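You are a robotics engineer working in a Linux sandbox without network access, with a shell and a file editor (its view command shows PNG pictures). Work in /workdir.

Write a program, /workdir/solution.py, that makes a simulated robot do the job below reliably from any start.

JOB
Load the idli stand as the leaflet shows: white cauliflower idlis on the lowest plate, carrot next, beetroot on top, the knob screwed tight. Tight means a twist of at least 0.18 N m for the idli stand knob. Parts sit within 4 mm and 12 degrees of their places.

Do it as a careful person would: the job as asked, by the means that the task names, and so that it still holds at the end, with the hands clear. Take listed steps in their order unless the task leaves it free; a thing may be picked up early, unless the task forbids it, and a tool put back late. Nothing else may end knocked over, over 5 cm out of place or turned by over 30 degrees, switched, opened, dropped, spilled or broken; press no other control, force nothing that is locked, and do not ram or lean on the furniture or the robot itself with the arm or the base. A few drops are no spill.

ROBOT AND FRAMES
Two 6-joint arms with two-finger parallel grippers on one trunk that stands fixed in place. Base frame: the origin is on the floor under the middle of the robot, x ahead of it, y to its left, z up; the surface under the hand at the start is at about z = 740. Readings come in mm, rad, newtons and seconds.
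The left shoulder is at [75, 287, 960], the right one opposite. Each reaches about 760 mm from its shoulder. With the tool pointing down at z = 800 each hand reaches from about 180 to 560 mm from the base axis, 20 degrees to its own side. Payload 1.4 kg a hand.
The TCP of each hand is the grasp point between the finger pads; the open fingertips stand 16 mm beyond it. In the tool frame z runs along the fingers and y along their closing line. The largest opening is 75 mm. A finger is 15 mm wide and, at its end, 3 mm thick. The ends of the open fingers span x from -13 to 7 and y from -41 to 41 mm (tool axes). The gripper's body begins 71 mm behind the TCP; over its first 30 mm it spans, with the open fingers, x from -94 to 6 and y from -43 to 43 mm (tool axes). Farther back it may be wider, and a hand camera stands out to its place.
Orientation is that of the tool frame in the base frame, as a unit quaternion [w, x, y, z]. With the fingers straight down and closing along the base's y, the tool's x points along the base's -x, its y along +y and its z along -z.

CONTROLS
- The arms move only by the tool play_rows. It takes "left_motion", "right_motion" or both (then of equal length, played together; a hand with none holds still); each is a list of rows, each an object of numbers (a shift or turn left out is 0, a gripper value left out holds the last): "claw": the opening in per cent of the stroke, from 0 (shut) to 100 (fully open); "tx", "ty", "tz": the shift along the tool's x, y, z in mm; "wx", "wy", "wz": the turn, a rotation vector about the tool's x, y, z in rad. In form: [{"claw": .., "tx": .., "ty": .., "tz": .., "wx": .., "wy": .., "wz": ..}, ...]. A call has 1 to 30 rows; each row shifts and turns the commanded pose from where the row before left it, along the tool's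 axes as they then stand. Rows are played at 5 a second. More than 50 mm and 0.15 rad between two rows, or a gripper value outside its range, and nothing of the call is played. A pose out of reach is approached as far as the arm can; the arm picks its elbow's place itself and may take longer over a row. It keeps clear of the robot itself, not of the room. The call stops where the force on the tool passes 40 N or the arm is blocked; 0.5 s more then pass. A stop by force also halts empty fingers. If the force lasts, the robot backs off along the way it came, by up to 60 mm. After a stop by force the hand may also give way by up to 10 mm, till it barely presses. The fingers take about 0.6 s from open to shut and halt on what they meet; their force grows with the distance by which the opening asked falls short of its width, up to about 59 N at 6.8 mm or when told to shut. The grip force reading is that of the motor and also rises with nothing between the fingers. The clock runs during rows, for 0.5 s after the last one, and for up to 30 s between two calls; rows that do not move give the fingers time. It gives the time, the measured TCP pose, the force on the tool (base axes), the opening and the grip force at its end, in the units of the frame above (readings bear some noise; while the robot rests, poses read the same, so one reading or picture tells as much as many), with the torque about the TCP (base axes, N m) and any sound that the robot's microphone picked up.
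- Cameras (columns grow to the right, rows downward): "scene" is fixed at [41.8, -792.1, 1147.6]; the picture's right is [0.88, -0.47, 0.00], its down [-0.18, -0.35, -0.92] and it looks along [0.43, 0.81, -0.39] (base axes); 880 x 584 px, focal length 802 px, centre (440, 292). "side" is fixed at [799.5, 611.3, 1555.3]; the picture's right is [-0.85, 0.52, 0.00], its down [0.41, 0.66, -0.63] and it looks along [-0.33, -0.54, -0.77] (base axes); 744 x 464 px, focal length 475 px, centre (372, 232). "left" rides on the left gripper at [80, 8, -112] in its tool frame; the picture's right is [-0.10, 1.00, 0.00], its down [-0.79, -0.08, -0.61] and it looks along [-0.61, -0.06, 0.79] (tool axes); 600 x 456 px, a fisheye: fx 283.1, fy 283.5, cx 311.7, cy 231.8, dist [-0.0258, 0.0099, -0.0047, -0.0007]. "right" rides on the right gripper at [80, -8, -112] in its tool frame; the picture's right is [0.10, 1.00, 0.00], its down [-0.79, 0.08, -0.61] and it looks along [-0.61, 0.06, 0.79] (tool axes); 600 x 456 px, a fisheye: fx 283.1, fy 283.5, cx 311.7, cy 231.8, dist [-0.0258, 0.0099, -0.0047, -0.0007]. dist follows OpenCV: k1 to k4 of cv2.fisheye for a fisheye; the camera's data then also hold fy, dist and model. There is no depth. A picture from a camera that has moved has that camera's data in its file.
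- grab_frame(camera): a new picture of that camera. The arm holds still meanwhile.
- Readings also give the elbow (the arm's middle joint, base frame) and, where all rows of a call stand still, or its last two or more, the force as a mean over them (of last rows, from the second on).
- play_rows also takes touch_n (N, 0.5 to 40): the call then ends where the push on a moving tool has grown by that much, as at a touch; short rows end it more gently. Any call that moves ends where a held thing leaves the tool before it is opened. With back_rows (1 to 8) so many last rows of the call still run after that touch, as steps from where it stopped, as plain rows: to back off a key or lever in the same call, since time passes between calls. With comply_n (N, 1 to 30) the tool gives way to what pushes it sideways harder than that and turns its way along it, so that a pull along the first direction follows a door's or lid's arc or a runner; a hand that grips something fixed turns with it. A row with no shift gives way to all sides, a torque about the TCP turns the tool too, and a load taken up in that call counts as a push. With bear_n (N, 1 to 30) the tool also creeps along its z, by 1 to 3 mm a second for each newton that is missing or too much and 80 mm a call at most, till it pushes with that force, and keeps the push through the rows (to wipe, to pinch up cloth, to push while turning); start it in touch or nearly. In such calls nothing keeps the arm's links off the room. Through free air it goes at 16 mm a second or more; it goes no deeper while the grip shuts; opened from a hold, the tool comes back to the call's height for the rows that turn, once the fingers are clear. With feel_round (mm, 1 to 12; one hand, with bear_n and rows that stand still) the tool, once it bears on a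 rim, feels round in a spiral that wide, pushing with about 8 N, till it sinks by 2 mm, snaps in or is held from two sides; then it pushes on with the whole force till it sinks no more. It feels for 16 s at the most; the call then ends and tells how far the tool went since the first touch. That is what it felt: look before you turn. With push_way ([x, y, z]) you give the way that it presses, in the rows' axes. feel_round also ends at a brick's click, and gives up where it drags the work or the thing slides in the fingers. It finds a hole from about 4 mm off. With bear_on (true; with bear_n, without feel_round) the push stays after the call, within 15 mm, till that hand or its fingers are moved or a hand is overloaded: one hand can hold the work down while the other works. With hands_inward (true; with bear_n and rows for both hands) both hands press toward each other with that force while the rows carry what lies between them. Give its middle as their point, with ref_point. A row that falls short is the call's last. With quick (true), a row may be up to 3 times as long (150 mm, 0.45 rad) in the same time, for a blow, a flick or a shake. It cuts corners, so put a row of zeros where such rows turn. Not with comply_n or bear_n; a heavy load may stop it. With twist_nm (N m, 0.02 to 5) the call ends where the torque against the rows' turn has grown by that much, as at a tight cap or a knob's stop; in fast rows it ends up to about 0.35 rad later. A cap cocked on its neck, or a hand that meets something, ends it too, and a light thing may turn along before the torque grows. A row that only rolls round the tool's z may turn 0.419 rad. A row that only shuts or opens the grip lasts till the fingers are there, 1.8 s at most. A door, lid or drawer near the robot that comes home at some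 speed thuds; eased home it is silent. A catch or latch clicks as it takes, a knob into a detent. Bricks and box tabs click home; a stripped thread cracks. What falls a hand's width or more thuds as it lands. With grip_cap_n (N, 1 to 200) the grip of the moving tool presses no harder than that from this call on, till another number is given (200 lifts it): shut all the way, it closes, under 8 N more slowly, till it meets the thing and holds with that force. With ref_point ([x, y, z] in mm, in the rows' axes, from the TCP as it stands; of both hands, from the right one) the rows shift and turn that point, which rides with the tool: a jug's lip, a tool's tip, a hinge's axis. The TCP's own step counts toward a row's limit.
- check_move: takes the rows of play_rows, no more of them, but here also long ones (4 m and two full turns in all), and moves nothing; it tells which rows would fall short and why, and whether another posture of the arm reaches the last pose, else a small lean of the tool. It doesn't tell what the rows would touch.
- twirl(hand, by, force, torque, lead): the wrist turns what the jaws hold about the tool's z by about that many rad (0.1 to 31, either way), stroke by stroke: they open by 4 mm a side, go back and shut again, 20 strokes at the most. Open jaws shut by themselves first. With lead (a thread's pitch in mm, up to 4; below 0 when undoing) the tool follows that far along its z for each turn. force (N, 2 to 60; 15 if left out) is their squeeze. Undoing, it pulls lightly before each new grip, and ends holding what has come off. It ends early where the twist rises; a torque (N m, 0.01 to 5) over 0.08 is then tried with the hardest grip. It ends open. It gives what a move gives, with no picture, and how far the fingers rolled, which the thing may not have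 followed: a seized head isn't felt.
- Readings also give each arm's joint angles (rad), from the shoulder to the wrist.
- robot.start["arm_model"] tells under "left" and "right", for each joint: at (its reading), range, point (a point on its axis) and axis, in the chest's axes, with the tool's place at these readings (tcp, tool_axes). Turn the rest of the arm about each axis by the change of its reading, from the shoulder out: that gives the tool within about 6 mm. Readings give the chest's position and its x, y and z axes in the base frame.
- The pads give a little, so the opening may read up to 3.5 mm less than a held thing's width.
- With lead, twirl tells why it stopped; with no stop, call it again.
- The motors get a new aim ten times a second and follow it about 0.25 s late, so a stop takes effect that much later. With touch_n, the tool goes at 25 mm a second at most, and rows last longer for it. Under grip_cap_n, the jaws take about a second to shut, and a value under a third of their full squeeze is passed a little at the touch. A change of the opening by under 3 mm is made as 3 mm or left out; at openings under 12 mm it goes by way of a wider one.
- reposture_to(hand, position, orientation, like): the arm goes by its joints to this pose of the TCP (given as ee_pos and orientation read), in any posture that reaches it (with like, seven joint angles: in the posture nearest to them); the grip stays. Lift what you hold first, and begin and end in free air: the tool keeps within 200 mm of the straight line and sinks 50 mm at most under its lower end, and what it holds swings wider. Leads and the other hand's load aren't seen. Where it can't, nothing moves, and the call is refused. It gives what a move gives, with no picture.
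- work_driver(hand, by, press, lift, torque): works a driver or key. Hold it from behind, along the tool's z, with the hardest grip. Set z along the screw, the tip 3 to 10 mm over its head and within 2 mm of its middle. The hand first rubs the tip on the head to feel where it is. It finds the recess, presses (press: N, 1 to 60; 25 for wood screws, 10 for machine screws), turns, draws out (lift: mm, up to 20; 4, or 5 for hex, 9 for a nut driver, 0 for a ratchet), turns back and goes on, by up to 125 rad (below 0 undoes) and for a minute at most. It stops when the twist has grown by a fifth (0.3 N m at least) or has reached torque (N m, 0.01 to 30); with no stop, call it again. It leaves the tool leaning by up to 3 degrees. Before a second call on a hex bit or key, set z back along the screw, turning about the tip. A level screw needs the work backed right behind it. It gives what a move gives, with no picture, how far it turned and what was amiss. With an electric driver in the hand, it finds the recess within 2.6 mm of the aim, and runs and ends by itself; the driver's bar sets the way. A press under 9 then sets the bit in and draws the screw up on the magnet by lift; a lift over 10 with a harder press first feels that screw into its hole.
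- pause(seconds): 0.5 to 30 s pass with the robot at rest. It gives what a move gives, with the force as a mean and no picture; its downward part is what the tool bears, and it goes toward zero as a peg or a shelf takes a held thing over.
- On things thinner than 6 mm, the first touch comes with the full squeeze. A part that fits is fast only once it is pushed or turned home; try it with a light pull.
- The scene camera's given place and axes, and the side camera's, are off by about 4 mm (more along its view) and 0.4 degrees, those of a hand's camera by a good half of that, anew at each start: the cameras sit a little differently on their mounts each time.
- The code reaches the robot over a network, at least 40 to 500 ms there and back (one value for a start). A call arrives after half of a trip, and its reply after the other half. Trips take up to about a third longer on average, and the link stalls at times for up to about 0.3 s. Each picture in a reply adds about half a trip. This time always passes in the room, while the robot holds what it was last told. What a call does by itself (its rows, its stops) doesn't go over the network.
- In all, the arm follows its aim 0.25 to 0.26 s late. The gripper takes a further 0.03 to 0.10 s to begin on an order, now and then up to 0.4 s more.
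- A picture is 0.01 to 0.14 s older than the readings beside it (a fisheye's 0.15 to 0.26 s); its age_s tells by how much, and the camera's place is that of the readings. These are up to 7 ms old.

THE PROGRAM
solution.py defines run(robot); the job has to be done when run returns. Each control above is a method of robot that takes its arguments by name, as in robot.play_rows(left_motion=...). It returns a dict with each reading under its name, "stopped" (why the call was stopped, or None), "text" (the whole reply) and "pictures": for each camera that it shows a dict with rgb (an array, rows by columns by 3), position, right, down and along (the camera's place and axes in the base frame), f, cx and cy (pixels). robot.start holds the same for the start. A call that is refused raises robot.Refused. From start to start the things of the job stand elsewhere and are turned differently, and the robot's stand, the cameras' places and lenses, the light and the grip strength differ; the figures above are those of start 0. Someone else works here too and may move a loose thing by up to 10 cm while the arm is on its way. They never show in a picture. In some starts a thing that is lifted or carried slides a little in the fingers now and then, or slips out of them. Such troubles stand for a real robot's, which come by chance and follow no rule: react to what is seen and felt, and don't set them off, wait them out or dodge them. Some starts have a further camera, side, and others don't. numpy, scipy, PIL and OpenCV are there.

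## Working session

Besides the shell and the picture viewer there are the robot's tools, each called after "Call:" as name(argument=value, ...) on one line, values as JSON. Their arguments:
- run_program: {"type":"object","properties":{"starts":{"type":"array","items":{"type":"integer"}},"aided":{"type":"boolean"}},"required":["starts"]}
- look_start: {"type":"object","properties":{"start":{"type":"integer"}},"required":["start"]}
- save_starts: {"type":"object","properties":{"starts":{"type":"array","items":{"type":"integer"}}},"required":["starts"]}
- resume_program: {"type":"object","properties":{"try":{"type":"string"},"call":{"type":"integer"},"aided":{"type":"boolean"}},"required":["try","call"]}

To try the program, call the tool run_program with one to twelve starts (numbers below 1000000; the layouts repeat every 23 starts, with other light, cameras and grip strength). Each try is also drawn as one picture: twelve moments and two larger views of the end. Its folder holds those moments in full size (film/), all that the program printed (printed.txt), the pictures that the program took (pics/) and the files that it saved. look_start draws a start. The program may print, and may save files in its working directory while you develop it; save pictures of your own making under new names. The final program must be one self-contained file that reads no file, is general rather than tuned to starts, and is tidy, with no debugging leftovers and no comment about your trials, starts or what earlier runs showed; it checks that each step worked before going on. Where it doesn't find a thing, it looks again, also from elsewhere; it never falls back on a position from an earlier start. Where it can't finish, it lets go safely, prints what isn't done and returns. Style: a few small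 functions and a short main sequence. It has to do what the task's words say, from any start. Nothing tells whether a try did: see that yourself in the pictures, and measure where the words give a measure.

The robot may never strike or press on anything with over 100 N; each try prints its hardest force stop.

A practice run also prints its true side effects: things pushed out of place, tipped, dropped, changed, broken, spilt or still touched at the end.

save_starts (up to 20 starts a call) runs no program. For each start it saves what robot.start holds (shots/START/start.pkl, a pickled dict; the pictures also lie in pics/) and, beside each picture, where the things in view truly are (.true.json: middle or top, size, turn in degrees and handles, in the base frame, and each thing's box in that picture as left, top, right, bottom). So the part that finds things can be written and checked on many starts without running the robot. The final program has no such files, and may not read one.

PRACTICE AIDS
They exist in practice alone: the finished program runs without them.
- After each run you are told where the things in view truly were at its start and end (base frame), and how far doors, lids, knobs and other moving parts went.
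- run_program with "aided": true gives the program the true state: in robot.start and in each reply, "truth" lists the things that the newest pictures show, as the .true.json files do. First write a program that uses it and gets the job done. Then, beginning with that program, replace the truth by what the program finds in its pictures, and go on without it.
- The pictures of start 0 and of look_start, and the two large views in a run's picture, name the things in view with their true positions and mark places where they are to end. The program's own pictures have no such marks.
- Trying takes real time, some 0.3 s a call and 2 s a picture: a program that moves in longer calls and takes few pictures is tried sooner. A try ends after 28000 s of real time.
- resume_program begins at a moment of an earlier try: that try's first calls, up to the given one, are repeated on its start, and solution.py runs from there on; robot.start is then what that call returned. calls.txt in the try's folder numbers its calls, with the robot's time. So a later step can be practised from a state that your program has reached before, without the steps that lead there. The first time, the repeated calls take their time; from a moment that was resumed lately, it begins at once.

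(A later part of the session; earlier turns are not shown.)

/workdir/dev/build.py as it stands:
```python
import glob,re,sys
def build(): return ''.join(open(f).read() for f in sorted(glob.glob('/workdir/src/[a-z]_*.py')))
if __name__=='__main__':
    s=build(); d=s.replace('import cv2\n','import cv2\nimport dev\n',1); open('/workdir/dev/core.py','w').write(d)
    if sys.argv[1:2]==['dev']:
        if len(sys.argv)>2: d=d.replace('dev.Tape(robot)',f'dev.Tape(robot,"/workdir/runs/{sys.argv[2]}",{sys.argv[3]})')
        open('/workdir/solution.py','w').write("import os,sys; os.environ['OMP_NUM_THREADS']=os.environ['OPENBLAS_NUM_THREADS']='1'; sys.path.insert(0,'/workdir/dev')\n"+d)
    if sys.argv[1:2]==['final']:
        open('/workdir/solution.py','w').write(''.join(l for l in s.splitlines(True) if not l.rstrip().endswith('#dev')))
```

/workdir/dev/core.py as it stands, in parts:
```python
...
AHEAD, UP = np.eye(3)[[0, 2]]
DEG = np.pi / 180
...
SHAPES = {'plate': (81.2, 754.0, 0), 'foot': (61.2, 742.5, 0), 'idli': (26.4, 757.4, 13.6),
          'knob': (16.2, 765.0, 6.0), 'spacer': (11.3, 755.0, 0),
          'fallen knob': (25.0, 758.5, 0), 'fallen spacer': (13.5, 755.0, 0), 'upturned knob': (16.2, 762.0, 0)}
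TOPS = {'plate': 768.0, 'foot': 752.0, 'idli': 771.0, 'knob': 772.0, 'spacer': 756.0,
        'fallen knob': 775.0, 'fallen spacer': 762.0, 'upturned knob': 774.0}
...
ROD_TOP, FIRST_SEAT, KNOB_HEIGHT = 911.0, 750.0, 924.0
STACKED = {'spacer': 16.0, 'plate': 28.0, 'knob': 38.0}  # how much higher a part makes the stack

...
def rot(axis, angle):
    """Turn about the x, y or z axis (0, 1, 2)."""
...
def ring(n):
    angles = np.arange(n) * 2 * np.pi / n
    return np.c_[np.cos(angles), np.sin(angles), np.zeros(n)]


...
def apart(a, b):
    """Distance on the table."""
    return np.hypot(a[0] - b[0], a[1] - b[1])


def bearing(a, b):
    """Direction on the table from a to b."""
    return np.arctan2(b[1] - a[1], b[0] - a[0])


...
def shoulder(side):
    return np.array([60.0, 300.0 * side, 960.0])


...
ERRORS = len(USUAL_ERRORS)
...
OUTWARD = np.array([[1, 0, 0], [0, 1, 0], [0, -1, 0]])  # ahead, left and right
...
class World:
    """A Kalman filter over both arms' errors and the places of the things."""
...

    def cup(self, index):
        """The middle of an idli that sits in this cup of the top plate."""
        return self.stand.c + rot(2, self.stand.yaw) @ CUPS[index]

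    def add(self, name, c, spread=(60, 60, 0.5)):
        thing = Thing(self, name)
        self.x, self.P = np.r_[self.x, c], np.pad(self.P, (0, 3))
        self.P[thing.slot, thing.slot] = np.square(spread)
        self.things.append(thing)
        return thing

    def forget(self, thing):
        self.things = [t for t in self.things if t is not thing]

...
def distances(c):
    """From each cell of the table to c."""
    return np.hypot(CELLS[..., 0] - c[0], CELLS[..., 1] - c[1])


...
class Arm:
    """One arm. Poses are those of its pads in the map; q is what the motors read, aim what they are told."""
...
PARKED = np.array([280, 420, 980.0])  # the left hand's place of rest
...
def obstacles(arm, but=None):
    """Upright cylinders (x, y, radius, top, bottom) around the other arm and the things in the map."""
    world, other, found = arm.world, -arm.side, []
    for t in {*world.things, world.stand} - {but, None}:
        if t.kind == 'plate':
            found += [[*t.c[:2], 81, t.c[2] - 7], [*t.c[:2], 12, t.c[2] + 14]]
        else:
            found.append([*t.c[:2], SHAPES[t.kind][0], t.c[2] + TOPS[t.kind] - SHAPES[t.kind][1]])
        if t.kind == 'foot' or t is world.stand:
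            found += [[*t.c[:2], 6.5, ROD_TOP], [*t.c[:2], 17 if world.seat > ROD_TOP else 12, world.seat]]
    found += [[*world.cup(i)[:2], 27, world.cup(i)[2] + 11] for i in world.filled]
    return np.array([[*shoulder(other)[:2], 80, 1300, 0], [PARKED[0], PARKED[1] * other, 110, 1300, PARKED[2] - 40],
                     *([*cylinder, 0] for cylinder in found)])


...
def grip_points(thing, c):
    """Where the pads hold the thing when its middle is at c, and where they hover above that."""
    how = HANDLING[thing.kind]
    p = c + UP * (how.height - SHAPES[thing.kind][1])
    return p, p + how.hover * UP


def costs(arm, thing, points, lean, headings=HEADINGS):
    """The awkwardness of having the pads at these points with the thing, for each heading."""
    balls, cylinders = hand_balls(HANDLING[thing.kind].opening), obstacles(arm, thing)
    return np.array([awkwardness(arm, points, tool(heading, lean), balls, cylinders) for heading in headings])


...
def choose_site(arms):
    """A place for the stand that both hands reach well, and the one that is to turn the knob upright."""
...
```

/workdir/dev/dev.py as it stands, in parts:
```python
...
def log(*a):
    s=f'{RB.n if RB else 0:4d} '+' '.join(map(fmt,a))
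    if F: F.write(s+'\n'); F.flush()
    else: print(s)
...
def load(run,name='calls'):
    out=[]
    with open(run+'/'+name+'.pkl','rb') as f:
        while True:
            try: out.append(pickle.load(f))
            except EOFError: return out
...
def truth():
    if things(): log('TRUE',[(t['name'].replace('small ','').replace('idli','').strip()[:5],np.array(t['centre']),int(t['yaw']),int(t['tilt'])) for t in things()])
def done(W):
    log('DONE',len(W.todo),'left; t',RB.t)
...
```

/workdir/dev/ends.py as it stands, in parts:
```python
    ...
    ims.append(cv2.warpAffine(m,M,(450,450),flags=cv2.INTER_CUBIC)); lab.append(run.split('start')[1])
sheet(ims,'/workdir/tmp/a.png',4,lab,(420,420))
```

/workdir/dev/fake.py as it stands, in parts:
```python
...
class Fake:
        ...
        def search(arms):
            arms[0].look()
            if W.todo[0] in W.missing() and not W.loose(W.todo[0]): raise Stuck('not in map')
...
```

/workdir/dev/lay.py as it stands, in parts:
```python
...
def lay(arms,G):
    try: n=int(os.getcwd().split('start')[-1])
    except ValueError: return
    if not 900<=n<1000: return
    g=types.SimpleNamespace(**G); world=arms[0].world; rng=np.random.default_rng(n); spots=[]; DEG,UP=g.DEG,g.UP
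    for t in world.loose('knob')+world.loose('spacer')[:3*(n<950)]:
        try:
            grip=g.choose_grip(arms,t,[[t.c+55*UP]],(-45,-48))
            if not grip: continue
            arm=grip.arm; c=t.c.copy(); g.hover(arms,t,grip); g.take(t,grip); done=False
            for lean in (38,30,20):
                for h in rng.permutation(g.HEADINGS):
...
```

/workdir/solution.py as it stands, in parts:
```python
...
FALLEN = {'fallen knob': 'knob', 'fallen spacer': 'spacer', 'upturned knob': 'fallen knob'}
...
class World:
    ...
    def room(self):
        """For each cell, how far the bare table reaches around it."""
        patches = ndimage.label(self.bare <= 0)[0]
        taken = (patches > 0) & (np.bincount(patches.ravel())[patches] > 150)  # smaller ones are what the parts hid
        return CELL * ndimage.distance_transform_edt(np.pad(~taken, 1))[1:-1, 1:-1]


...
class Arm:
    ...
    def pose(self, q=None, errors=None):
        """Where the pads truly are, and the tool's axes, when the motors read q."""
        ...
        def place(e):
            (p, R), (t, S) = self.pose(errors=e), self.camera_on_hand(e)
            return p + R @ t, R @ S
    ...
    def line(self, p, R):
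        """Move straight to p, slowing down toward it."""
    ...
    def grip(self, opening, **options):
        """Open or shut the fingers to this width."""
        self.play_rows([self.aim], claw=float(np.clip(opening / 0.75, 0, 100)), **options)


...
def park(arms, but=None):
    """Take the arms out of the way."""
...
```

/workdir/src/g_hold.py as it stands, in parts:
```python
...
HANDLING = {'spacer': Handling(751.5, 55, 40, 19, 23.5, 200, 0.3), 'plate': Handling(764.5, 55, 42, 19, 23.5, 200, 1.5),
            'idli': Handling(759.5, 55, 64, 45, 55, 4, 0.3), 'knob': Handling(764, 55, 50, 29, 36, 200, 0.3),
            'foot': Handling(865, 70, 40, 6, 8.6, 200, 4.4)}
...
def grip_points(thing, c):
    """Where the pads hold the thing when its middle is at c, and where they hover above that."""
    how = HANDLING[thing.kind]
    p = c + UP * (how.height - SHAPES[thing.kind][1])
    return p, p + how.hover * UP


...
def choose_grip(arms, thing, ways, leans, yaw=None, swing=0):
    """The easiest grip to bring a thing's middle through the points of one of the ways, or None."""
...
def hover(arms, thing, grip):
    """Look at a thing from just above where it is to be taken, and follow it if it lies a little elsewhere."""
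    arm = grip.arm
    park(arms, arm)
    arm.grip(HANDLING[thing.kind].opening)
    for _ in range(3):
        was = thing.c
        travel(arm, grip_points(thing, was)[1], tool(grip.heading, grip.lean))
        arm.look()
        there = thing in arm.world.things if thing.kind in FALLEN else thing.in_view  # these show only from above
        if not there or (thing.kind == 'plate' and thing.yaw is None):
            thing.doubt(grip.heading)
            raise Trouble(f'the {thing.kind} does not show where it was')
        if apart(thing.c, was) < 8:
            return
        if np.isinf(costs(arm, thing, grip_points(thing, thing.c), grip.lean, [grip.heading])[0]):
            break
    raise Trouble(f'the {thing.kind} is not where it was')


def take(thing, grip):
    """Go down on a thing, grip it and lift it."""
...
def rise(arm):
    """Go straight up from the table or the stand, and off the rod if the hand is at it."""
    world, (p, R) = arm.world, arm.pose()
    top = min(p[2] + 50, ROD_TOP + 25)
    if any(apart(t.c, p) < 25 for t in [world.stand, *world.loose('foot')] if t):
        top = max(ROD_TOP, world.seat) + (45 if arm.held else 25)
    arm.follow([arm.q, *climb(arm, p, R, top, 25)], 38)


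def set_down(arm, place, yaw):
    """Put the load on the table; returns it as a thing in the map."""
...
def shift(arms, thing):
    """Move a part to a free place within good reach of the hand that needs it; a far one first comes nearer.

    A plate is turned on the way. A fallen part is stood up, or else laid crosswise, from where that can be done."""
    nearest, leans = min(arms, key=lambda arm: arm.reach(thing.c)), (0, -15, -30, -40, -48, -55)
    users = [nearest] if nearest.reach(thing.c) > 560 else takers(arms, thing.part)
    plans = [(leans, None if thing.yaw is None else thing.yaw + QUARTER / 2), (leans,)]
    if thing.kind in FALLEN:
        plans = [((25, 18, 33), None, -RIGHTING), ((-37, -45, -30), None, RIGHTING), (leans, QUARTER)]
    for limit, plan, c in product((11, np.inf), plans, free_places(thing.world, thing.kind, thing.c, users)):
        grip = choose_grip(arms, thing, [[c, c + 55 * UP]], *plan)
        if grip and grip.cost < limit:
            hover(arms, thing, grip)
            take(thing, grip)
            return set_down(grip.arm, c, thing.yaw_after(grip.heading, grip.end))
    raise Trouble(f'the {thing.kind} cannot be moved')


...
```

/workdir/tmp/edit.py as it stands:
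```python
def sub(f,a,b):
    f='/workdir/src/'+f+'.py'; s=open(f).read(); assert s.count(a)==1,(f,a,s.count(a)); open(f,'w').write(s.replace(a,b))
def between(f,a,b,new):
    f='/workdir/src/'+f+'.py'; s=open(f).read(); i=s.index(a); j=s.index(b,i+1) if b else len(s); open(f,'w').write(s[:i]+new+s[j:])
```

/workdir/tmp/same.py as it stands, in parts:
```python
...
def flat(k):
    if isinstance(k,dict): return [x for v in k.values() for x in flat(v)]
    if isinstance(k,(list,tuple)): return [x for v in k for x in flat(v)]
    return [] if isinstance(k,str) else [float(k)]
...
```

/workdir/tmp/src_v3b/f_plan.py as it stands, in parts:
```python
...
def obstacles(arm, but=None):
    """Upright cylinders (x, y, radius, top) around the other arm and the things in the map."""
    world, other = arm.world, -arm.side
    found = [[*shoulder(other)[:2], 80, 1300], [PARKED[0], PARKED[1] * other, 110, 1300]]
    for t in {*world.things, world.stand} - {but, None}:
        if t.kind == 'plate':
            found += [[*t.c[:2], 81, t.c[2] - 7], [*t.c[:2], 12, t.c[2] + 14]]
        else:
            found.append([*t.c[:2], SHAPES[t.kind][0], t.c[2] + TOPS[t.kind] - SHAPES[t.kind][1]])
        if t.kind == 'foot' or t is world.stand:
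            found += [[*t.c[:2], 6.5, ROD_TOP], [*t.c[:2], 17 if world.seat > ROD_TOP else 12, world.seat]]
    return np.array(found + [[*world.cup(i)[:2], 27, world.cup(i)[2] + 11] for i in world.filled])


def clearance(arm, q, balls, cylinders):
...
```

```bash
cd /workdir && cp -r src tmp/src_v7 && cat > tmp/e1.py <<'EOF'
import sys; sys.path.insert(0,'/workdir/tmp')
from edit import *
sub('f_plan',"""    world, other, found = arm.world, -arm.side, []
    for t in {*world.things, world.stand} - {but, None}:
        if t.kind == 'plate':
            found += [[*t.c[:2], 81, t.c[2] - 7], [*t.c[:2], 12, t.c[2] + 14]]
        else:
            found.append([*t.c[:2], SHAPES[t.kind][0], t.c[2] + TOPS[t.kind] - SHAPES[t.kind][1]])
        if t.kind == 'foot' or t is world.stand:
            found += [[*t.c[:2], 6.5, ROD_TOP], [*t.c[:2], 17 if world.seat > ROD_TOP else 12, world.seat]]
    found += [[*world.cup(i)[:2], 27, world.cup(i)[2] + 11] for i in world.filled]
    return np.array([[*shoulder(other)[:2], 80, 1300, 0], [PARKED[0], PARKED[1] * other, 110, 1300, PARKED[2] - 40],
                     *([*cylinder, 0] for cylinder in found)])
""","""    world, other = arm.world, -arm.side
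    found = [[*shoulder(other)[:2], 80, 1300, 0], [PARKED[0], PARKED[1] * other, 110, 1300, PARKED[2] - 40]]
    for t in {*world.things, world.stand} - {but, None}:
        x, y, z = t.c
        if t.kind == 'plate':
            found += [[x, y, 81, z - 7, EAVES * (z > EAVES)], [x, y, 62, z - 7, 0], [x, y, 12, z + 14, 0]]
        else:
            found.append([x, y, SHAPES[t.kind][0], z + TOPS[t.kind] - SHAPES[t.kind][1], 0])
        if t.kind == 'foot' or t is world.stand:
            found += [[x, y, 6.5, ROD_TOP, 0], [x, y, 17 if world.seat > ROD_TOP else 12, world.seat, 0]]
    return np.array(found + [[*world.cup(i)[:2], 27, world.cup(i)[2] + 11, 0] for i in world.filled])
""")
sub('a_head',"STACKED = {","EAVES = 772.0  # up to this height there is room under the rim of the stand's lowest plate\nSTACKED = {")
sub('d_map',"""    def cup(self, index):""","""    def tucked(self, c):
        \"\"\"Whether a place on the table lies under or close by the rims of the stand's plates.\"\"\"
        return bool(self.stand) and c[2] < EAVES < self.stand.c[2] and apart(c, self.stand.c) < 115

    def way_out(self, c):
        \"\"\"The direction in which the hand leaves a place: upward, or away from the stand where that overhangs it.\"\"\"
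        return rot(2, bearing(self.stand.c, c)) @ [0.9, 0, 0.4] if self.tucked(c) else UP

    def cup(self, index):""")
sub('g_hold',"return p, p + how.hover * UP","return p, p + how.hover * thing.world.way_out(c)")
EOF
python3 tmp/e1.py && python3 dev/build.py && cat > dev/tuck.py <<'EOF'
"""tuck.py RUN: which places by the stand can be reached."""
import os; os.environ['OMP_NUM_THREADS']=os.environ['OPENBLAS_NUM_THREADS']='1'
import sys,pickle,time; sys.path.insert(0,'/workdir/dev')
import dev,core,fake; from core import *
def setup(run):
    M=pickle.load(open(run+'/map.pkl','rb')); e=pickle.load(open(run+'/calls.pkl','rb'))
    robot=fake.Fake(e['r']); dev.RB=robot; robot.t=0; dev.log=lambda *a:0
    W=World(); arms=[Arm(robot,n,W) for n in('left','right')]; robot.arms={a.name:a for a in arms}
    ne=M.get('errors',27); W.x[:ne]=M['x'][:ne]; W.x[ERRORS:ERRORS+ne]=M['x'][ne:2*ne]; W.bare=M['bare']
    for name,c,k in M['things']:
        t=W.add(name,c); t.sightings=k
        if k>1 and t.kind!='idli': W.bare[distances(c)<SHAPES[t.kind][0]+8]=2
        if k>2: W.extent=np.maximum(W.extent,OUTWARD@t.c+SHAPES[t.kind][0]+[25,90,90])
    W.site=choose_site(arms); return W,arms
if __name__=='__main__':
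  for run in sys.argv[1:]:
    W,arms=setup('/workdir/runs/'+run); print(run,W.site)
    for n in (1,3):
        W.things=[]; W.stand=W.add('plate',np.r_[W.site[:2],736+44*n]); W.stand.yaw=0; W.seat=750+44*n; W.filled=[0,1,2,3]
        for kind,rs in (('spacer',(75,83,92,100,112)),('knob',(83,95,110)),('white',(90,105))):
            for r in rs:
                row=''
                for b in range(0,360,30):
                    t=W.add(kind,np.r_[W.site[:2]+r*ring(12)[b//30,:2],SHAPES['idli' if kind=='white' else kind][1]])
                    hs=(b+np.r_[np.arange(-40,41,10),180+np.arange(-40,41,10),90,-90,65,-65,115,-115])*DEG
                    ok=[l for l in (0,-30,-48,20,30,36) if any(np.isfinite(costs(a,t,grip_points(t,t.c),l*DEG,hs)).any() for a in arms)]
                    row+='%4s'%(ok[0] if ok else '.'); W.forget(t)
                print(n,kind,r,row,flush=True)
EOF
timeout 500 python3 dev/tuck.py 018_start60
```

```text
018_start60 [320. -20. 740.]
1 spacer 75    .   .   . -48   .   .   .   .   . -48   .   .
1 spacer 83    .   . -48 -48 -48   .   .   . -48 -48 -48   .
1 spacer 92  -48  20 -30 -30 -48   .   .   . -48 -30 -30  20
1 spacer 100    0   0   0   0   0   .   .   .   0   0   0   0
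1 spacer 112    0   0   0   0   0   .   .   .   0   0   0   0
1 knob 83    .   .  30   .   .   .   .   .   .  30  30   .
1 knob 95    .   0   0   0   0   .   .   .   0   0   0   0
1 knob 110    0   0   0   0   0   .   .   .   0   0   0   0
1 white 90    .  20 -30 -30 -48   .   .   . -48 -30 -30  20
1 white 105  -30   0   0   0   0   .   .   . -30   0   0   0
3 spacer 75    .   .   .   .   .   .   .   .   .  36   .   .
3 spacer 83    .   .  30  30   .   .   .   .   .  30  30   .
3 spacer 92    .   .  30  30  36   .   .   .  30  20  30   .
3 spacer 100    .  20 -48 -48 -48   .   .   . -48 -48 -48  20
3 spacer 112   30 -48 -48 -48 -48   .   .   . -48 -48 -48 -48
3 knob 83    .   .  30   .   .   .   .   .   .  30  30   .
3 knob 95    .  20 -48 -48 -48   .   .   . -48 -48 -48  20
3 knob 110    . -48 -48 -48 -48   .   .   . -48 -48 -48 -48
3 white 90    .  20 -48 -48   .   .   .   .   . -48  20  20
3 white 105    .  20 -48 -48 -48   .   .   . -48 -48 -48  20
```

```bash
cd /workdir && cat > tmp/e2.py <<'EOF'
import sys; sys.path.insert(0,'/workdir/tmp')
from edit import *
between('d_map',"    def tucked(self, c):","    def cup(self, index):",'''    def overhangs(self, c, radius):
        """Whether the stand's plates are in the way above a thing of this radius on the table."""
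        return self.stand and c[2] < EAVES < self.stand.c[2] and apart(c, self.stand.c) < 87 + radius

    def way_out(self, c, radius):
        """The direction in which such a thing can leave its place."""
        return rot(2, bearing(self.stand.c, c)) @ [0.9, 0, 0.4] if self.overhangs(c, radius) else UP

''')
sub('g_hold',"""    how = HANDLING[thing.kind]
    p = c + UP * (how.height - SHAPES[thing.kind][1])
    return p, p + how.hover * thing.world.way_out(c)""","""    how, (radius, height, _) = HANDLING[thing.kind], SHAPES[thing.kind]
    p = c + UP * (how.height - height)
    return p, p + how.hover * thing.world.way_out(c, radius)""")
sub('g_hold',"""        there = thing in arm.world.things if thing.kind in FALLEN else thing.in_view  # these show only from above
        if not there or""","""        elusive = thing.kind in FALLEN or world.overhangs(thing.c, SHAPES[thing.kind][0])  # few views show these
        if not (thing in world.things if elusive else thing.in_view) or""")
sub('g_hold',"""    arm = grip.arm
    park(arms, arm)
    arm.grip(HANDLING[thing.kind].opening)""","""    arm, world = grip.arm, thing.world
    park(arms, arm)
    arm.grip(HANDLING[thing.kind].opening)""")
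sub('g_hold','''    """Go straight up from the table or the stand, and off the rod if the hand is at it."""
    world, (p, R) = arm.world, arm.pose()
''','''    """Go straight up from the table or the stand: out from under its plates, or off its rod, if the hand is there."""
    world, (p, R) = arm.world, arm.pose()
    if world.overhangs(p, 12):
        return arm.line(p + 55 * world.way_out(p, 12), R)
''')
sub('g_hold',"(0, -15, -30, -40, -48, -55)","(0, -15, -30, -40, -48, -55, 30, 36)")
EOF
python3 tmp/e2.py && python3 dev/build.py && cat >> dev/lay.py <<'EOF'
def tuck(arms,G,n):
    """Starts 800-899: a part is set down beside the foot, and forgotten once some plates are on."""
    g=types.SimpleNamespace(**G); world=arms[0].world; rng=np.random.default_rng(n); UP=g.UP; state={}
    part=('spacer','knob')[n%4==3]; plates=1+n%3; real=G['clear_site']
    def clear(arms):
        if not world.stand: return real(arms)
        if 'at' not in state:
            real(arms)
            for _ in range(60):
                b=rng.choice([-1,1])*rng.uniform(30,115)*g.DEG; r=rng.uniform(80,97)+4*(part=='knob')
                c=np.r_[world.stand.c[:2]+r*np.array([np.cos(b),np.sin(b)]),g.SHAPES[part][1]]
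                if world.room().flat[g.distances(c).argmin()]<25 or any(g.apart(t.c,c)<g.SHAPES[t.kind][0]+35 for t in world.things if t is not world.stand): continue
                t=world.loose(part)[-1]; grip=g.choose_grip(arms,t,[[c,c+55*UP]],(0,-20,-40))
                if grip:
                    g.hover(arms,t,grip); g.take(t,grip); state['at']=g.set_down(grip.arm,c,grip.end); dev.log('TUCKED',part,c,r,b/g.DEG,'plates',plates); break
            else: state['at']=None; dev.log('NOT TUCKED')
    loose=g.World.loose; done=dev.done
    def hidden(s,*parts):
        L=loose(s,*parts)
        return [t for t in L if not(state.get('at') and 'free' not in state and t.part==part and g.apart(t.c,s.stand.c)<110)]
    def step(W):
        done(W)
        if state.get('at') and 'free' not in state and W.todo.count('plate')==3-plates and W.todo[0]=='spacer':
            state['free']=1; G['clear_site']=real
            for t in loose(W,part):
                if g.apart(t.c,W.stand.c)<110: W.forget(t)
            dev.log('FORGOT'); g.search(arms); dev.log('FOUND',[(t.name,t.c,g.apart(t.c,W.stand.c)) for t in W.loose(part)]); dev.truth()
    G['clear_site']=clear; g.World.loose=hidden; dev.done=step
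EOF
sed -i 's/    if not 900<=n<1000: return/    if 800<=n<900: return tuck(arms,G,n)\n    if not 900<=n<1000: return/' dev/lay.py && python3 dev/build.py dev && cat solution.py | head -30; grep -n "elusive" -A3 src/g_hold.py | head -20; timeout 400 python3 dev/fake.py 018_start60 018_start65
```

```text
import os,sys; os.environ['OMP_NUM_THREADS']=os.environ['OPENBLAS_NUM_THREADS']='1'; sys.path.insert(0,'/workdir/dev')
"""Load the idli stand: spacers, plates and idlis in the leaflet's order, then the knob.

Lengths are in mm and angles in rad. The motors' readings are several degrees off, so all planning
is done in a map that the hand cameras build together with an estimate of each arm's errors.
"""
from collections import Counter, namedtuple
from contextlib import suppress
from functools import partial
from itertools import product

import cv2
import dev
import numpy as np
from scipy import ndimage
from scipy.linalg import block_diag
from scipy.spatial import cKDTree
from scipy.spatial.transform import Rotation

TABLE = 740.0
AHEAD, UP = np.eye(3)[[0, 2]]
DEG = np.pi / 180
QUARTER = np.pi / 2

# The parts in the leaflet's order. The idlis, four to a plate, go by their colour.
COLOURS = ('white', 'carrot', 'beetroot')
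PARTS = ['foot', *(name for colour in COLOURS for name in ('spacer', 'plate', colour)), 'spacer', 'knob']

# Outline of each kind of thing on the table: radius, height, half thickness (0 for a flat ring).
SHAPES = {'plate': (81.2, 754.0, 0), 'foot': (61.2, 742.5, 0), 'idli': (26.4, 757.4, 13.6),
105:        elusive = thing.kind in FALLEN or world.overhangs(thing.c, SHAPES[thing.kind][0])  # few views show these
106:        if not (thing in world.things if elusive else thing.in_view) or (thing.kind == 'plate' and thing.yaw is None):
107-            thing.doubt(grip.heading)
108-            raise Trouble(f'the {thing.kind} does not show where it was')
109-        if apart(thing.c, was) < 8:
018_start60 ok site [318.7 -21.6] [412, 380] calls 394 rows 2516 cpu 27 shifts ['spacer', 'spacer', 'spacer', 'knob'] tight ways 5 worst grips [('plate', 9.5), ('white', 9.0), ('beetroot', 8.2)] none 1 over [('r', 10), ('r', 10), ('r', 10), ('r', 10), ('r', 19), ('r', 19)]
018_start65 ok site [310.6  10.1] [383, 398] calls 372 rows 2331 cpu 27 shifts ['spacer', 'spacer'] tight ways 4 worst grips [('spacer', 9.1), ('white', 9.1), ('beetroot', 8.3)] none 0 over [('r', 10), ('r', 10), ('r', 10), ('r', 10), ('r', 10), ('r', 10)]
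```

Call:
run_program(starts=[75,801,802,803,806,807], aided=true)

```text
start 75: the program ran to its end; ended at 1438 s after 894 calls; force stops 0; side effects: none; picture: runs/020_start75/film.png
truly, at the start (base frame, mm): idli stand foot middle [493.0, 94.0, 825.0], turned -93.0 degrees; spacer middle [317.0, 189.0, 748.0], turned 153.0 degrees; idli plate middle [378.0, 315.0, 754.0], turned -88.0 degrees; small cauliflower idli middle [416.0, -95.0, 757.0], turned -85.0 degrees; small cauliflower idli middle [508.0, -147.0, 757.0], turned 20.0 degrees; small cauliflower idli middle [548.0, -292.0, 757.0], turned -52.0 degrees; small cauliflower idli middle [599.0, -199.0, 757.0], turned 172.0 degrees; spacer middle [396.0, 51.0, 748.0], turned -143.0 degrees; idli plate middle [565.0, 313.0, 754.0], turned -59.0 degrees; small carrot idli middle [437.0, -167.0, 757.0], turned 173.0 degrees; small carrot idli middle [477.0, -312.0, 757.0], turned -142.0 degrees; small carrot idli middle [528.0, -219.0, 757.0], turned 117.0 degrees; small carrot idli middle [559.0, -55.0, 757.0], turned -25.0 degrees; spacer middle [376.0, 158.0, 748.0], turned -117.0 degrees; idli plate middle [470.0, 485.0, 754.0], turned -105.0 degrees; small beetroot idli middle [457.0, -239.0, 757.0], turned 92.0 degrees
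truly, at the end (base frame, mm): idli stand foot middle [314.0, 16.0, 825.0], turned -140.0 degrees; spacer middle [315.0, 16.0, 758.0], turned 131.0 degrees; idli plate middle [314.0, 16.0, 780.0], turned -138.0 degrees; small cauliflower idli middle [363.0, 13.0, 784.0], turned -50.0 degrees; small cauliflower idli middle [316.0, 64.0, 784.0], turned 10.0 degrees; small cauliflower idli middle [265.0, 18.0, 784.0], turned 104.0 degrees; small cauliflower idli middle [312.0, -33.0, 784.0], turned -138.0 degrees; spacer middle [314.0, 16.0, 846.0], turned -156.0 degrees; idli plate middle [314.0, 15.0, 824.0], turned 42.0 degrees; small carrot idli middle [265.0, 17.0, 828.0], turned -133.0 degrees; small carrot idli middle [316.0, 65.0, 828.0], turned -133.0 degrees; small carrot idli middle [363.0, 14.0, 828.0], turned 104.0 degrees; small carrot idli middle [311.0, -33.0, 828.0], turned -30.0 degrees; spacer middle [314.0, 16.0, 890.0], turned 119.0 degrees; idli plate middle [314.0, 16.0, 868.0], turned -51.0 degrees; small beetroot idli middle [318.0, 65.0, 872.0], turned 81.0 degrees
foot: the fingers did not close squarely on the foot
spacer: the spacer slipped out of the fingers
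carrot: the idli slipped out of the fingers
knob: the knob does not go onto the rod
knob: the knob slipped out of the fingers

start 801: the program ran to its end; ended at 1406 s after 767 calls; force stops 0; side effects: none; picture: runs/020_start801/film.png
truly, at the start (base frame, mm): idli stand foot middle [449.0, 10.0, 825.0], turned -91.0 degrees; spacer middle [284.0, -14.0, 748.0], turned 174.0 degrees; idli plate middle [317.0, 200.0, 754.0], turned -80.0 degrees; small cauliflower idli middle [306.0, -180.0, 757.0], turned -97.0 degrees; small cauliflower idli middle [385.0, -250.0, 757.0], turned 8.0 degrees; small cauliflower idli middle [394.0, -400.0, 757.0], turned -65.0 degrees; small cauliflower idli middle [463.0, -320.0, 757.0], turned 160.0 degrees; spacer middle [323.0, -81.0, 748.0], turned -33.0 degrees; idli plate middle [535.0, 250.0, 754.0], turned -50.0 degrees; small carrot idli middle [311.0, -254.0, 757.0], turned 160.0 degrees; small carrot idli middle [320.0, -404.0, 757.0], turned -154.0 degrees; small carrot idli middle [389.0, -325.0, 757.0], turned 104.0 degrees; small carrot idli middle [454.0, -171.0, 757.0], turned -37.0 degrees; spacer middle [611.0, -133.0, 748.0], turned -81.0 degrees; idli plate middle [420.0, 385.0, 754.0], turned -105.0 degrees; small beetroot idli middle [315.0, -329.0, 757.0], turned 80.0 degrees
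truly, at the end (base frame, mm): idli stand foot middle [293.0, 23.0, 825.0], turned -72.0 degrees; spacer middle [293.0, 24.0, 758.0], turned 137.0 degrees; idli plate middle [292.0, 23.0, 780.0], turned -74.0 degrees; small cauliflower idli middle [335.0, 0.0, 784.0], turned -119.0 degrees; small cauliflower idli middle [249.0, 47.0, 784.0], turned 152.0 degrees; small cauliflower idli middle [316.0, 66.0, 784.0], turned -9.0 degrees; small cauliflower idli middle [269.0, -20.0, 784.0], turned 125.0 degrees; spacer middle [292.0, 24.0, 890.0], turned -71.0 degrees; idli plate middle [292.0, 23.0, 824.0], turned 17.0 degrees; small carrot idli middle [249.0, 46.0, 828.0], turned 157.0 degrees; small carrot idli middle [314.0, 66.0, 828.0], turned -178.0 degrees; small carrot idli middle [335.0, 0.0, 828.0], turned 73.0 degrees; small carrot idli middle [269.0, -20.0, 828.0], turned -168.0 degrees; spacer middle [292.0, 24.0, 846.0], turned -84.0 degrees; idli plate middle [292.0, 24.0, 868.0], turned -160.0 degrees; small beetroot idli middle [337.0, 2.0, 872.0], turned 48.0 degrees
foot: the fingers did not close squarely on the foot
spacer: there is no spacer to be seen

start 802: the program ran to its end; ended at 1917 s after 999 calls; force stops 0; side effects: none; picture: runs/020_start802/film.png
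truly, at the start (base frame, mm): idli stand foot middle [637.0, -108.0, 825.0], turned 39.0 degrees; spacer middle [499.0, -17.0, 748.0], turned 179.0 degrees; idli plate middle [425.0, 115.0, 754.0], turned -80.0 degrees; small cauliflower idli middle [414.0, -288.0, 757.0], turned -94.0 degrees; small cauliflower idli middle [496.0, -354.0, 757.0], turned 11.0 degrees; small cauliflower idli middle [512.0, -503.0, 757.0], turned -62.0 degrees; small cauliflower idli middle [578.0, -421.0, 757.0], turned 163.0 degrees; spacer middle [375.0, 248.0, 748.0], turned 121.0 degrees; idli plate middle [622.0, 137.0, 754.0], turned -53.0 degrees; small carrot idli middle [422.0, -362.0, 757.0], turned 163.0 degrees; small carrot idli middle [439.0, -511.0, 757.0], turned -151.0 degrees; small carrot idli middle [504.0, -429.0, 757.0], turned 107.0 degrees; small carrot idli middle [561.0, -272.0, 757.0], turned -35.0 degrees; spacer middle [376.0, -28.0, 748.0], turned -134.0 degrees; idli plate middle [520.0, 285.0, 754.0], turned -105.0 degrees; small beetroot idli middle [430.0, -437.0, 757.0], turned 83.0 degrees
truly, at the end (base frame, mm): idli stand foot middle [380.0, -35.0, 825.0], turned 33.0 degrees; spacer middle [380.0, -34.0, 890.0], turned 180.0 degrees; idli plate middle [380.0, -35.0, 780.0], turned 30.0 degrees; small cauliflower idli middle [393.0, 13.0, 784.0], turned -105.0 degrees; small cauliflower idli middle [367.0, -83.0, 784.0], turned -59.0 degrees; small cauliflower idli middle [427.0, -48.0, 784.0], turned -13.0 degrees; small cauliflower idli middle [333.0, -22.0, 784.0], turned -167.0 degrees; spacer middle [381.0, -34.0, 802.0], turned 93.0 degrees; idli plate middle [380.0, -35.0, 868.0], turned -153.0 degrees; small carrot idli middle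 [364.0, -81.0, 828.0], turned 156.0 degrees; small carrot idli middle [395.0, 11.0, 828.0], turned -159.0 degrees; small carrot idli middle [334.0, -20.0, 828.0], turned -145.0 degrees; small carrot idli middle [426.0, -50.0, 828.0], turned -64.0 degrees; spacer middle [381.0, -34.0, 846.0], turned -178.0 degrees; idli plate middle [380.0, -35.0, 824.0], turned -153.0 degrees; small beetroot idli middle [395.0, 11.0, 872.0], turned 74.0 degrees
carrot: the idli slipped out of the fingers
beetroot: the idli slipped out of the fingers
beetroot: the idli does not show where it was
spacer: there is no spacer to be seen

start 803: the program ran to its end; ended at 1732 s after 1042 calls; force stops 0; side effects: none; picture: runs/020_start803/film.png
truly, at the start (base frame, mm): idli stand foot middle [514.0, 110.0, 825.0], turned 178.0 degrees; spacer middle [369.0, 36.0, 748.0], turned 44.0 degrees; idli plate middle [325.0, 315.0, 754.0], turned -80.0 degrees; small cauliflower idli middle [308.0, -71.0, 757.0], turned -100.0 degrees; small cauliflower idli middle [382.0, -146.0, 757.0], turned 5.0 degrees; small cauliflower idli middle [382.0, -296.0, 757.0], turned -68.0 degrees; small cauliflower idli middle [456.0, -220.0, 757.0], turned 156.0 degrees; spacer middle [277.0, 461.0, 748.0], turned 148.0 degrees; idli plate middle [516.0, 319.0, 754.0], turned -53.0 degrees; small carrot idli middle [308.0, -146.0, 757.0], turned 157.0 degrees; small carrot idli middle [308.0, -296.0, 757.0], turned -157.0 degrees; small carrot idli middle [382.0, -221.0, 757.0], turned 101.0 degrees; small carrot idli middle [456.0, -70.0, 757.0], turned -41.0 degrees; spacer middle [336.0, 101.0, 748.0], turned -105.0 degrees; idli plate middle [420.0, 485.0, 754.0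], turned -105.0 degrees; small beetroot idli middle [308.0, -221.0, 757.0], turned 77.0 degrees
truly, at the end (base frame, mm): idli stand foot middle [307.0, 81.0, 825.0], turned 149.0 degrees; spacer middle [307.0, 81.0, 802.0], turned 38.0 degrees; idli plate middle [307.0, 81.0, 780.0], turned -119.0 degrees; small cauliflower idli middle [260.0, 67.0, 784.0], turned -91.0 degrees; small cauliflower idli middle [294.0, 128.0, 784.0], turned -63.0 degrees; small cauliflower idli middle [353.0, 95.0, 784.0], turned -65.0 degrees; small cauliflower idli middle [320.0, 34.0, 784.0], turned 180.0 degrees; spacer middle [306.0, 81.0, 846.0], turned 136.0 degrees; idli plate middle [307.0, 81.0, 824.0], turned -121.0 degrees; small carrot idli middle [295.0, 129.0, 828.0], turned 178.0 degrees; small carrot idli middle [354.0, 93.0, 828.0], turned 163.0 degrees; small carrot idli middle [260.0, 69.0, 828.0], turned -120.0 degrees; small carrot idli middle [319.0, 34.0, 828.0], turned -33.0 degrees; spacer middle [306.0, 81.0, 758.0], turned -115.0 degrees; idli plate middle [307.0, 81.0, 868.0], turned -35.0 degrees; small beetroot idli middle [298.0, 129.0, 872.0], turned 83.0 degrees
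knob: there is no knob to be seen
knob: there is no knob to be seen
knob: there is no knob to be seen
knob: there is no knob to be seen
knob: there is no knob to be seen
knob: there is no knob to be seen
knob: there is no knob to be seen
knob: there is no knob to be seen
knob: there is no knob to be seen
knob: there is no knob to be seen
Stopped: the step "knob" did not work. Not done: knob, tightening

start 806: the program ran to its end; ended at 1537 s after 745 calls; force stops 0; side effects: none; picture: runs/020_start806/film.png
truly, at the start (base frame, mm): idli stand foot middle [488.0, 58.0, 825.0], turned -93.0 degrees; spacer middle [373.0, -19.0, 748.0], turned -69.0 degrees; idli plate middle [371.0, 264.0, 754.0], turned -84.0 degrees; small cauliflower idli middle [436.0, -142.0, 757.0], turned -100.0 degrees; small cauliflower idli middle [512.0, -216.0, 757.0], turned 5.0 degrees; small cauliflower idli middle [514.0, -366.0, 757.0], turned -67.0 degrees; small cauliflower idli middle [587.0, -290.0, 757.0], turned 157.0 degrees; spacer middle [630.0, 71.0, 748.0], turned 151.0 degrees; idli plate middle [570.0, 283.0, 754.0], turned -59.0 degrees; small carrot idli middle [438.0, -217.0, 757.0], turned 158.0 degrees; small carrot idli middle [440.0, -367.0, 757.0], turned -157.0 degrees; small carrot idli middle [513.0, -291.0, 757.0], turned 102.0 degrees; small carrot idli middle [584.0, -140.0, 757.0], turned -40.0 degrees; spacer middle [538.0, -43.0, 748.0], turned 154.0 degrees; idli plate middle [470.0, 435.0, 754.0], turned -105.0 degrees; small beetroot idli middle [439.0, -292.0, 757.0], turned 77.0 degrees
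truly, at the end (base frame, mm): idli stand foot middle [325.0, -69.0, 825.0], turned -69.0 degrees; spacer middle [333.0, -188.0, 748.0], turned -68.0 degrees; idli plate middle [324.0, -69.0, 780.0], turned -70.0 degrees; small cauliflower idli middle [436.0, -142.0, 757.0], turned -100.0 degrees; small cauliflower idli middle [512.0, -216.0, 757.0], turned 5.0 degrees; small cauliflower idli middle [514.0, -366.0, 757.0], turned -67.0 degrees; small cauliflower idli middle [587.0, -290.0, 757.0], turned 157.0 degrees; spacer middle [372.0, -124.0, 748.0], turned 156.0 degrees; idli plate middle [570.0, 283.0, 754.0], turned -59.0 degrees; small carrot idli middle [438.0, -217.0, 757.0], turned 158.0 degrees; small carrot idli middle [440.0, -367.0, 757.0], turned -157.0 degrees; small carrot idli middle [513.0, -291.0, 757.0], turned 102.0 degrees; small carrot idli middle [584.0, -140.0, 757.0], turned -40.0 degrees; spacer middle [538.0, -43.0, 748.0], turned 154.0 degrees; idli plate middle [470.0, 435.0, 754.0], turned -105.0 degrees; small beetroot idli middle [439.0, -292.0, 757.0], turned 77.0 degrees
foot: the fingers did not close squarely on the foot
plate: the stand has been moved
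foot: the fingers did not close squarely on the foot
foot: the fingers did not close squarely on the foot
plate: the plate does not show on the stack
plate: the stand is not to be seen
plate: the stand is not to be seen
plate: the stand is not to be seen
plate: the stand is not to be seen
plate: the stand is not to be seen
plate: the stand is not to be seen
plate: the stand is not to be seen
plate: the stand is not to be seen
plate: the stand is not to be seen
Stopped: the step "plate" did not work. Not done: plate, white, spacer, plate, carrot, spacer, plate, beetroot, spacer, knob, tightening

start 807: the program ran to its end; ended at 1801 s after 1109 calls; force stops 0; side effects: none; picture: runs/020_start807/film.png
truly, at the start (base frame, mm): idli stand foot middle [458.0, -53.0, 825.0], turned -90.0 degrees; spacer middle [305.0, 288.0, 748.0], turned 6.0 degrees; idli plate middle [362.0, 137.0, 754.0], turned -80.0 degrees; small cauliflower idli middle [407.0, -245.0, 757.0], turned -100.0 degrees; small cauliflower idli middle [481.0, -319.0, 757.0], turned 5.0 degrees; small cauliflower idli middle [483.0, -469.0, 757.0], turned -67.0 degrees; small cauliflower idli middle [556.0, -394.0, 757.0], turned 157.0 degrees; spacer middle [626.0, -8.0, 748.0], turned 139.0 degrees; idli plate middle [578.0, 170.0, 754.0], turned -57.0 degrees; small carrot idli middle [407.0, -320.0, 757.0], turned 157.0 degrees; small carrot idli middle [409.0, -470.0, 757.0], turned -157.0 degrees; small carrot idli middle [482.0, -394.0, 757.0], turned 101.0 degrees; small carrot idli middle [555.0, -244.0, 757.0], turned -40.0 degrees; spacer middle [581.0, -68.0, 748.0], turned 68.0 degrees; idli plate middle [470.0, 335.0, 754.0], turned -105.0 degrees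; small beetroot idli middle [408.0, -395.0, 757.0], turned 77.0 degrees
truly, at the end (base frame, mm): idli stand foot middle [325.0, -69.0, 825.0], turned -139.0 degrees; spacer middle [325.0, -69.0, 846.0], turned 20.0 degrees; idli plate middle [324.0, -69.0, 780.0], turned 131.0 degrees; small cauliflower idli middle [276.0, -66.0, 784.0], turned -2.0 degrees; small cauliflower idli middle [373.0, -74.0, 784.0], turned 45.0 degrees; small cauliflower idli middle [321.0, -119.0, 784.0], turned -90.0 degrees; small cauliflower idli middle [328.0, -21.0, 784.0], turned 155.0 degrees; spacer middle [324.0, -69.0, 890.0], turned 170.0 degrees; idli plate middle [325.0, -69.0, 824.0], turned 128.0 degrees; small carrot idli middle [331.0, -21.0, 828.0], turned 158.0 degrees; small carrot idli middle [318.0, -118.0, 828.0], turned -157.0 degrees; small carrot idli middle [276.0, -64.0, 828.0], turned -171.0 degrees; small carrot idli middle [373.0, -75.0, 828.0], turned -52.0 degrees; spacer middle [324.0, -69.0, 802.0], turned 62.0 degrees; idli plate middle [325.0, -70.0, 868.0], turned -141.0 degrees; small beetroot idli middle [373.0, -75.0, 872.0], turned 80.0 degrees
foot: the fingers did not close squarely on the foot
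knob: there is no knob to be seen
knob: there is no knob to be seen
knob: there is no knob to be seen
knob: there is no knob to be seen
knob: there is no knob to be seen
knob: there is no knob to be seen
knob: there is no knob to be seen
knob: there is no knob to be seen
knob: there is no knob to be seen
knob: there is no knob to be seen
Stopped: the step "knob" did not work. Not done: knob, tightening
```

```bash
cd /workdir && grep -nE "TROUBLE|TUCKED|FORGOT|FOUND|site|DONE|NOT TUCK" runs/020_start806/log.txt | cut -c1-200 | head -40; grep -hE "TUCKED|FORGOT|FOUND|NOT TUCK" runs/020_start80[1237]/log.txt | cut -c1-300
```

```text
40:  37 site [316. -24. 740.] [[412.93 420] [376.45 375]]
60:  59 TROUBLE foot the fingers did not close squarely on the foot
63:  63 site [316. -24. 740.] [[412.93 420] [376.45 375]]
77:  82 DONE 12 left; t 163.50
102: 105 DONE 11 left; t 207.90
103: 105 TROUBLE plate the stand has been moved
105: 105 site [316. -24. 740.] [[412.93 420] [376.45 375]]
111: 110 TROUBLE foot the fingers did not close squarely on the foot
114: 114 site [316. -24. 740.] [[412.93 420] [376.45 375]]
120: 119 TROUBLE foot the fingers did not close squarely on the foot
123: 123 site [316. -24. 740.] [[412.93 420] [376.45 375]]
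134: 138 DONE 11 left; t 264.90
151: 157 TUCKED spacer [ 353.2 -111.6  755. ] 91.03 -67.20 plates 3
179: 184 TROUBLE plate the plate does not show on the stack
272: 246 TROUBLE plate the stand is not to be seen
365: 308 TROUBLE plate the stand is not to be seen
458: 370 TROUBLE plate the stand is not to be seen
553: 434 TROUBLE plate the stand is not to be seen
646: 496 TROUBLE plate the stand is not to be seen
739: 558 TROUBLE plate the stand is not to be seen
832: 620 TROUBLE plate the stand is not to be seen
925: 682 TROUBLE plate the stand is not to be seen
1019: 744 TROUBLE plate the stand is not to be seen
 132 TUCKED spacer [360.6 -61.9 755. ] 84.24 -55.49 plates 1
 218 FORGOT
 280 FOUND [[spacer [555.3 -61.8 755. ] 252.22] [spacer [ 609.7 -129.6  755.1] 327.04]]
 163 TUCKED spacer [ 409.6 -114.1  755. ] 81.64 -64.82 plates 2
 442 FORGOT
 500 FOUND [[spacer [344.8 295.7 755.5] 337.35]]
 134 TUCKED knob [332.6 175.9 765. ] 90.68 73.15 plates 3
 456 FORGOT
 512 FOUND []
 133 TUCKED knob [305.3  19.  765. ] 91.31 102.87 plates 1
 226 FORGOT
 288 FOUND []
```

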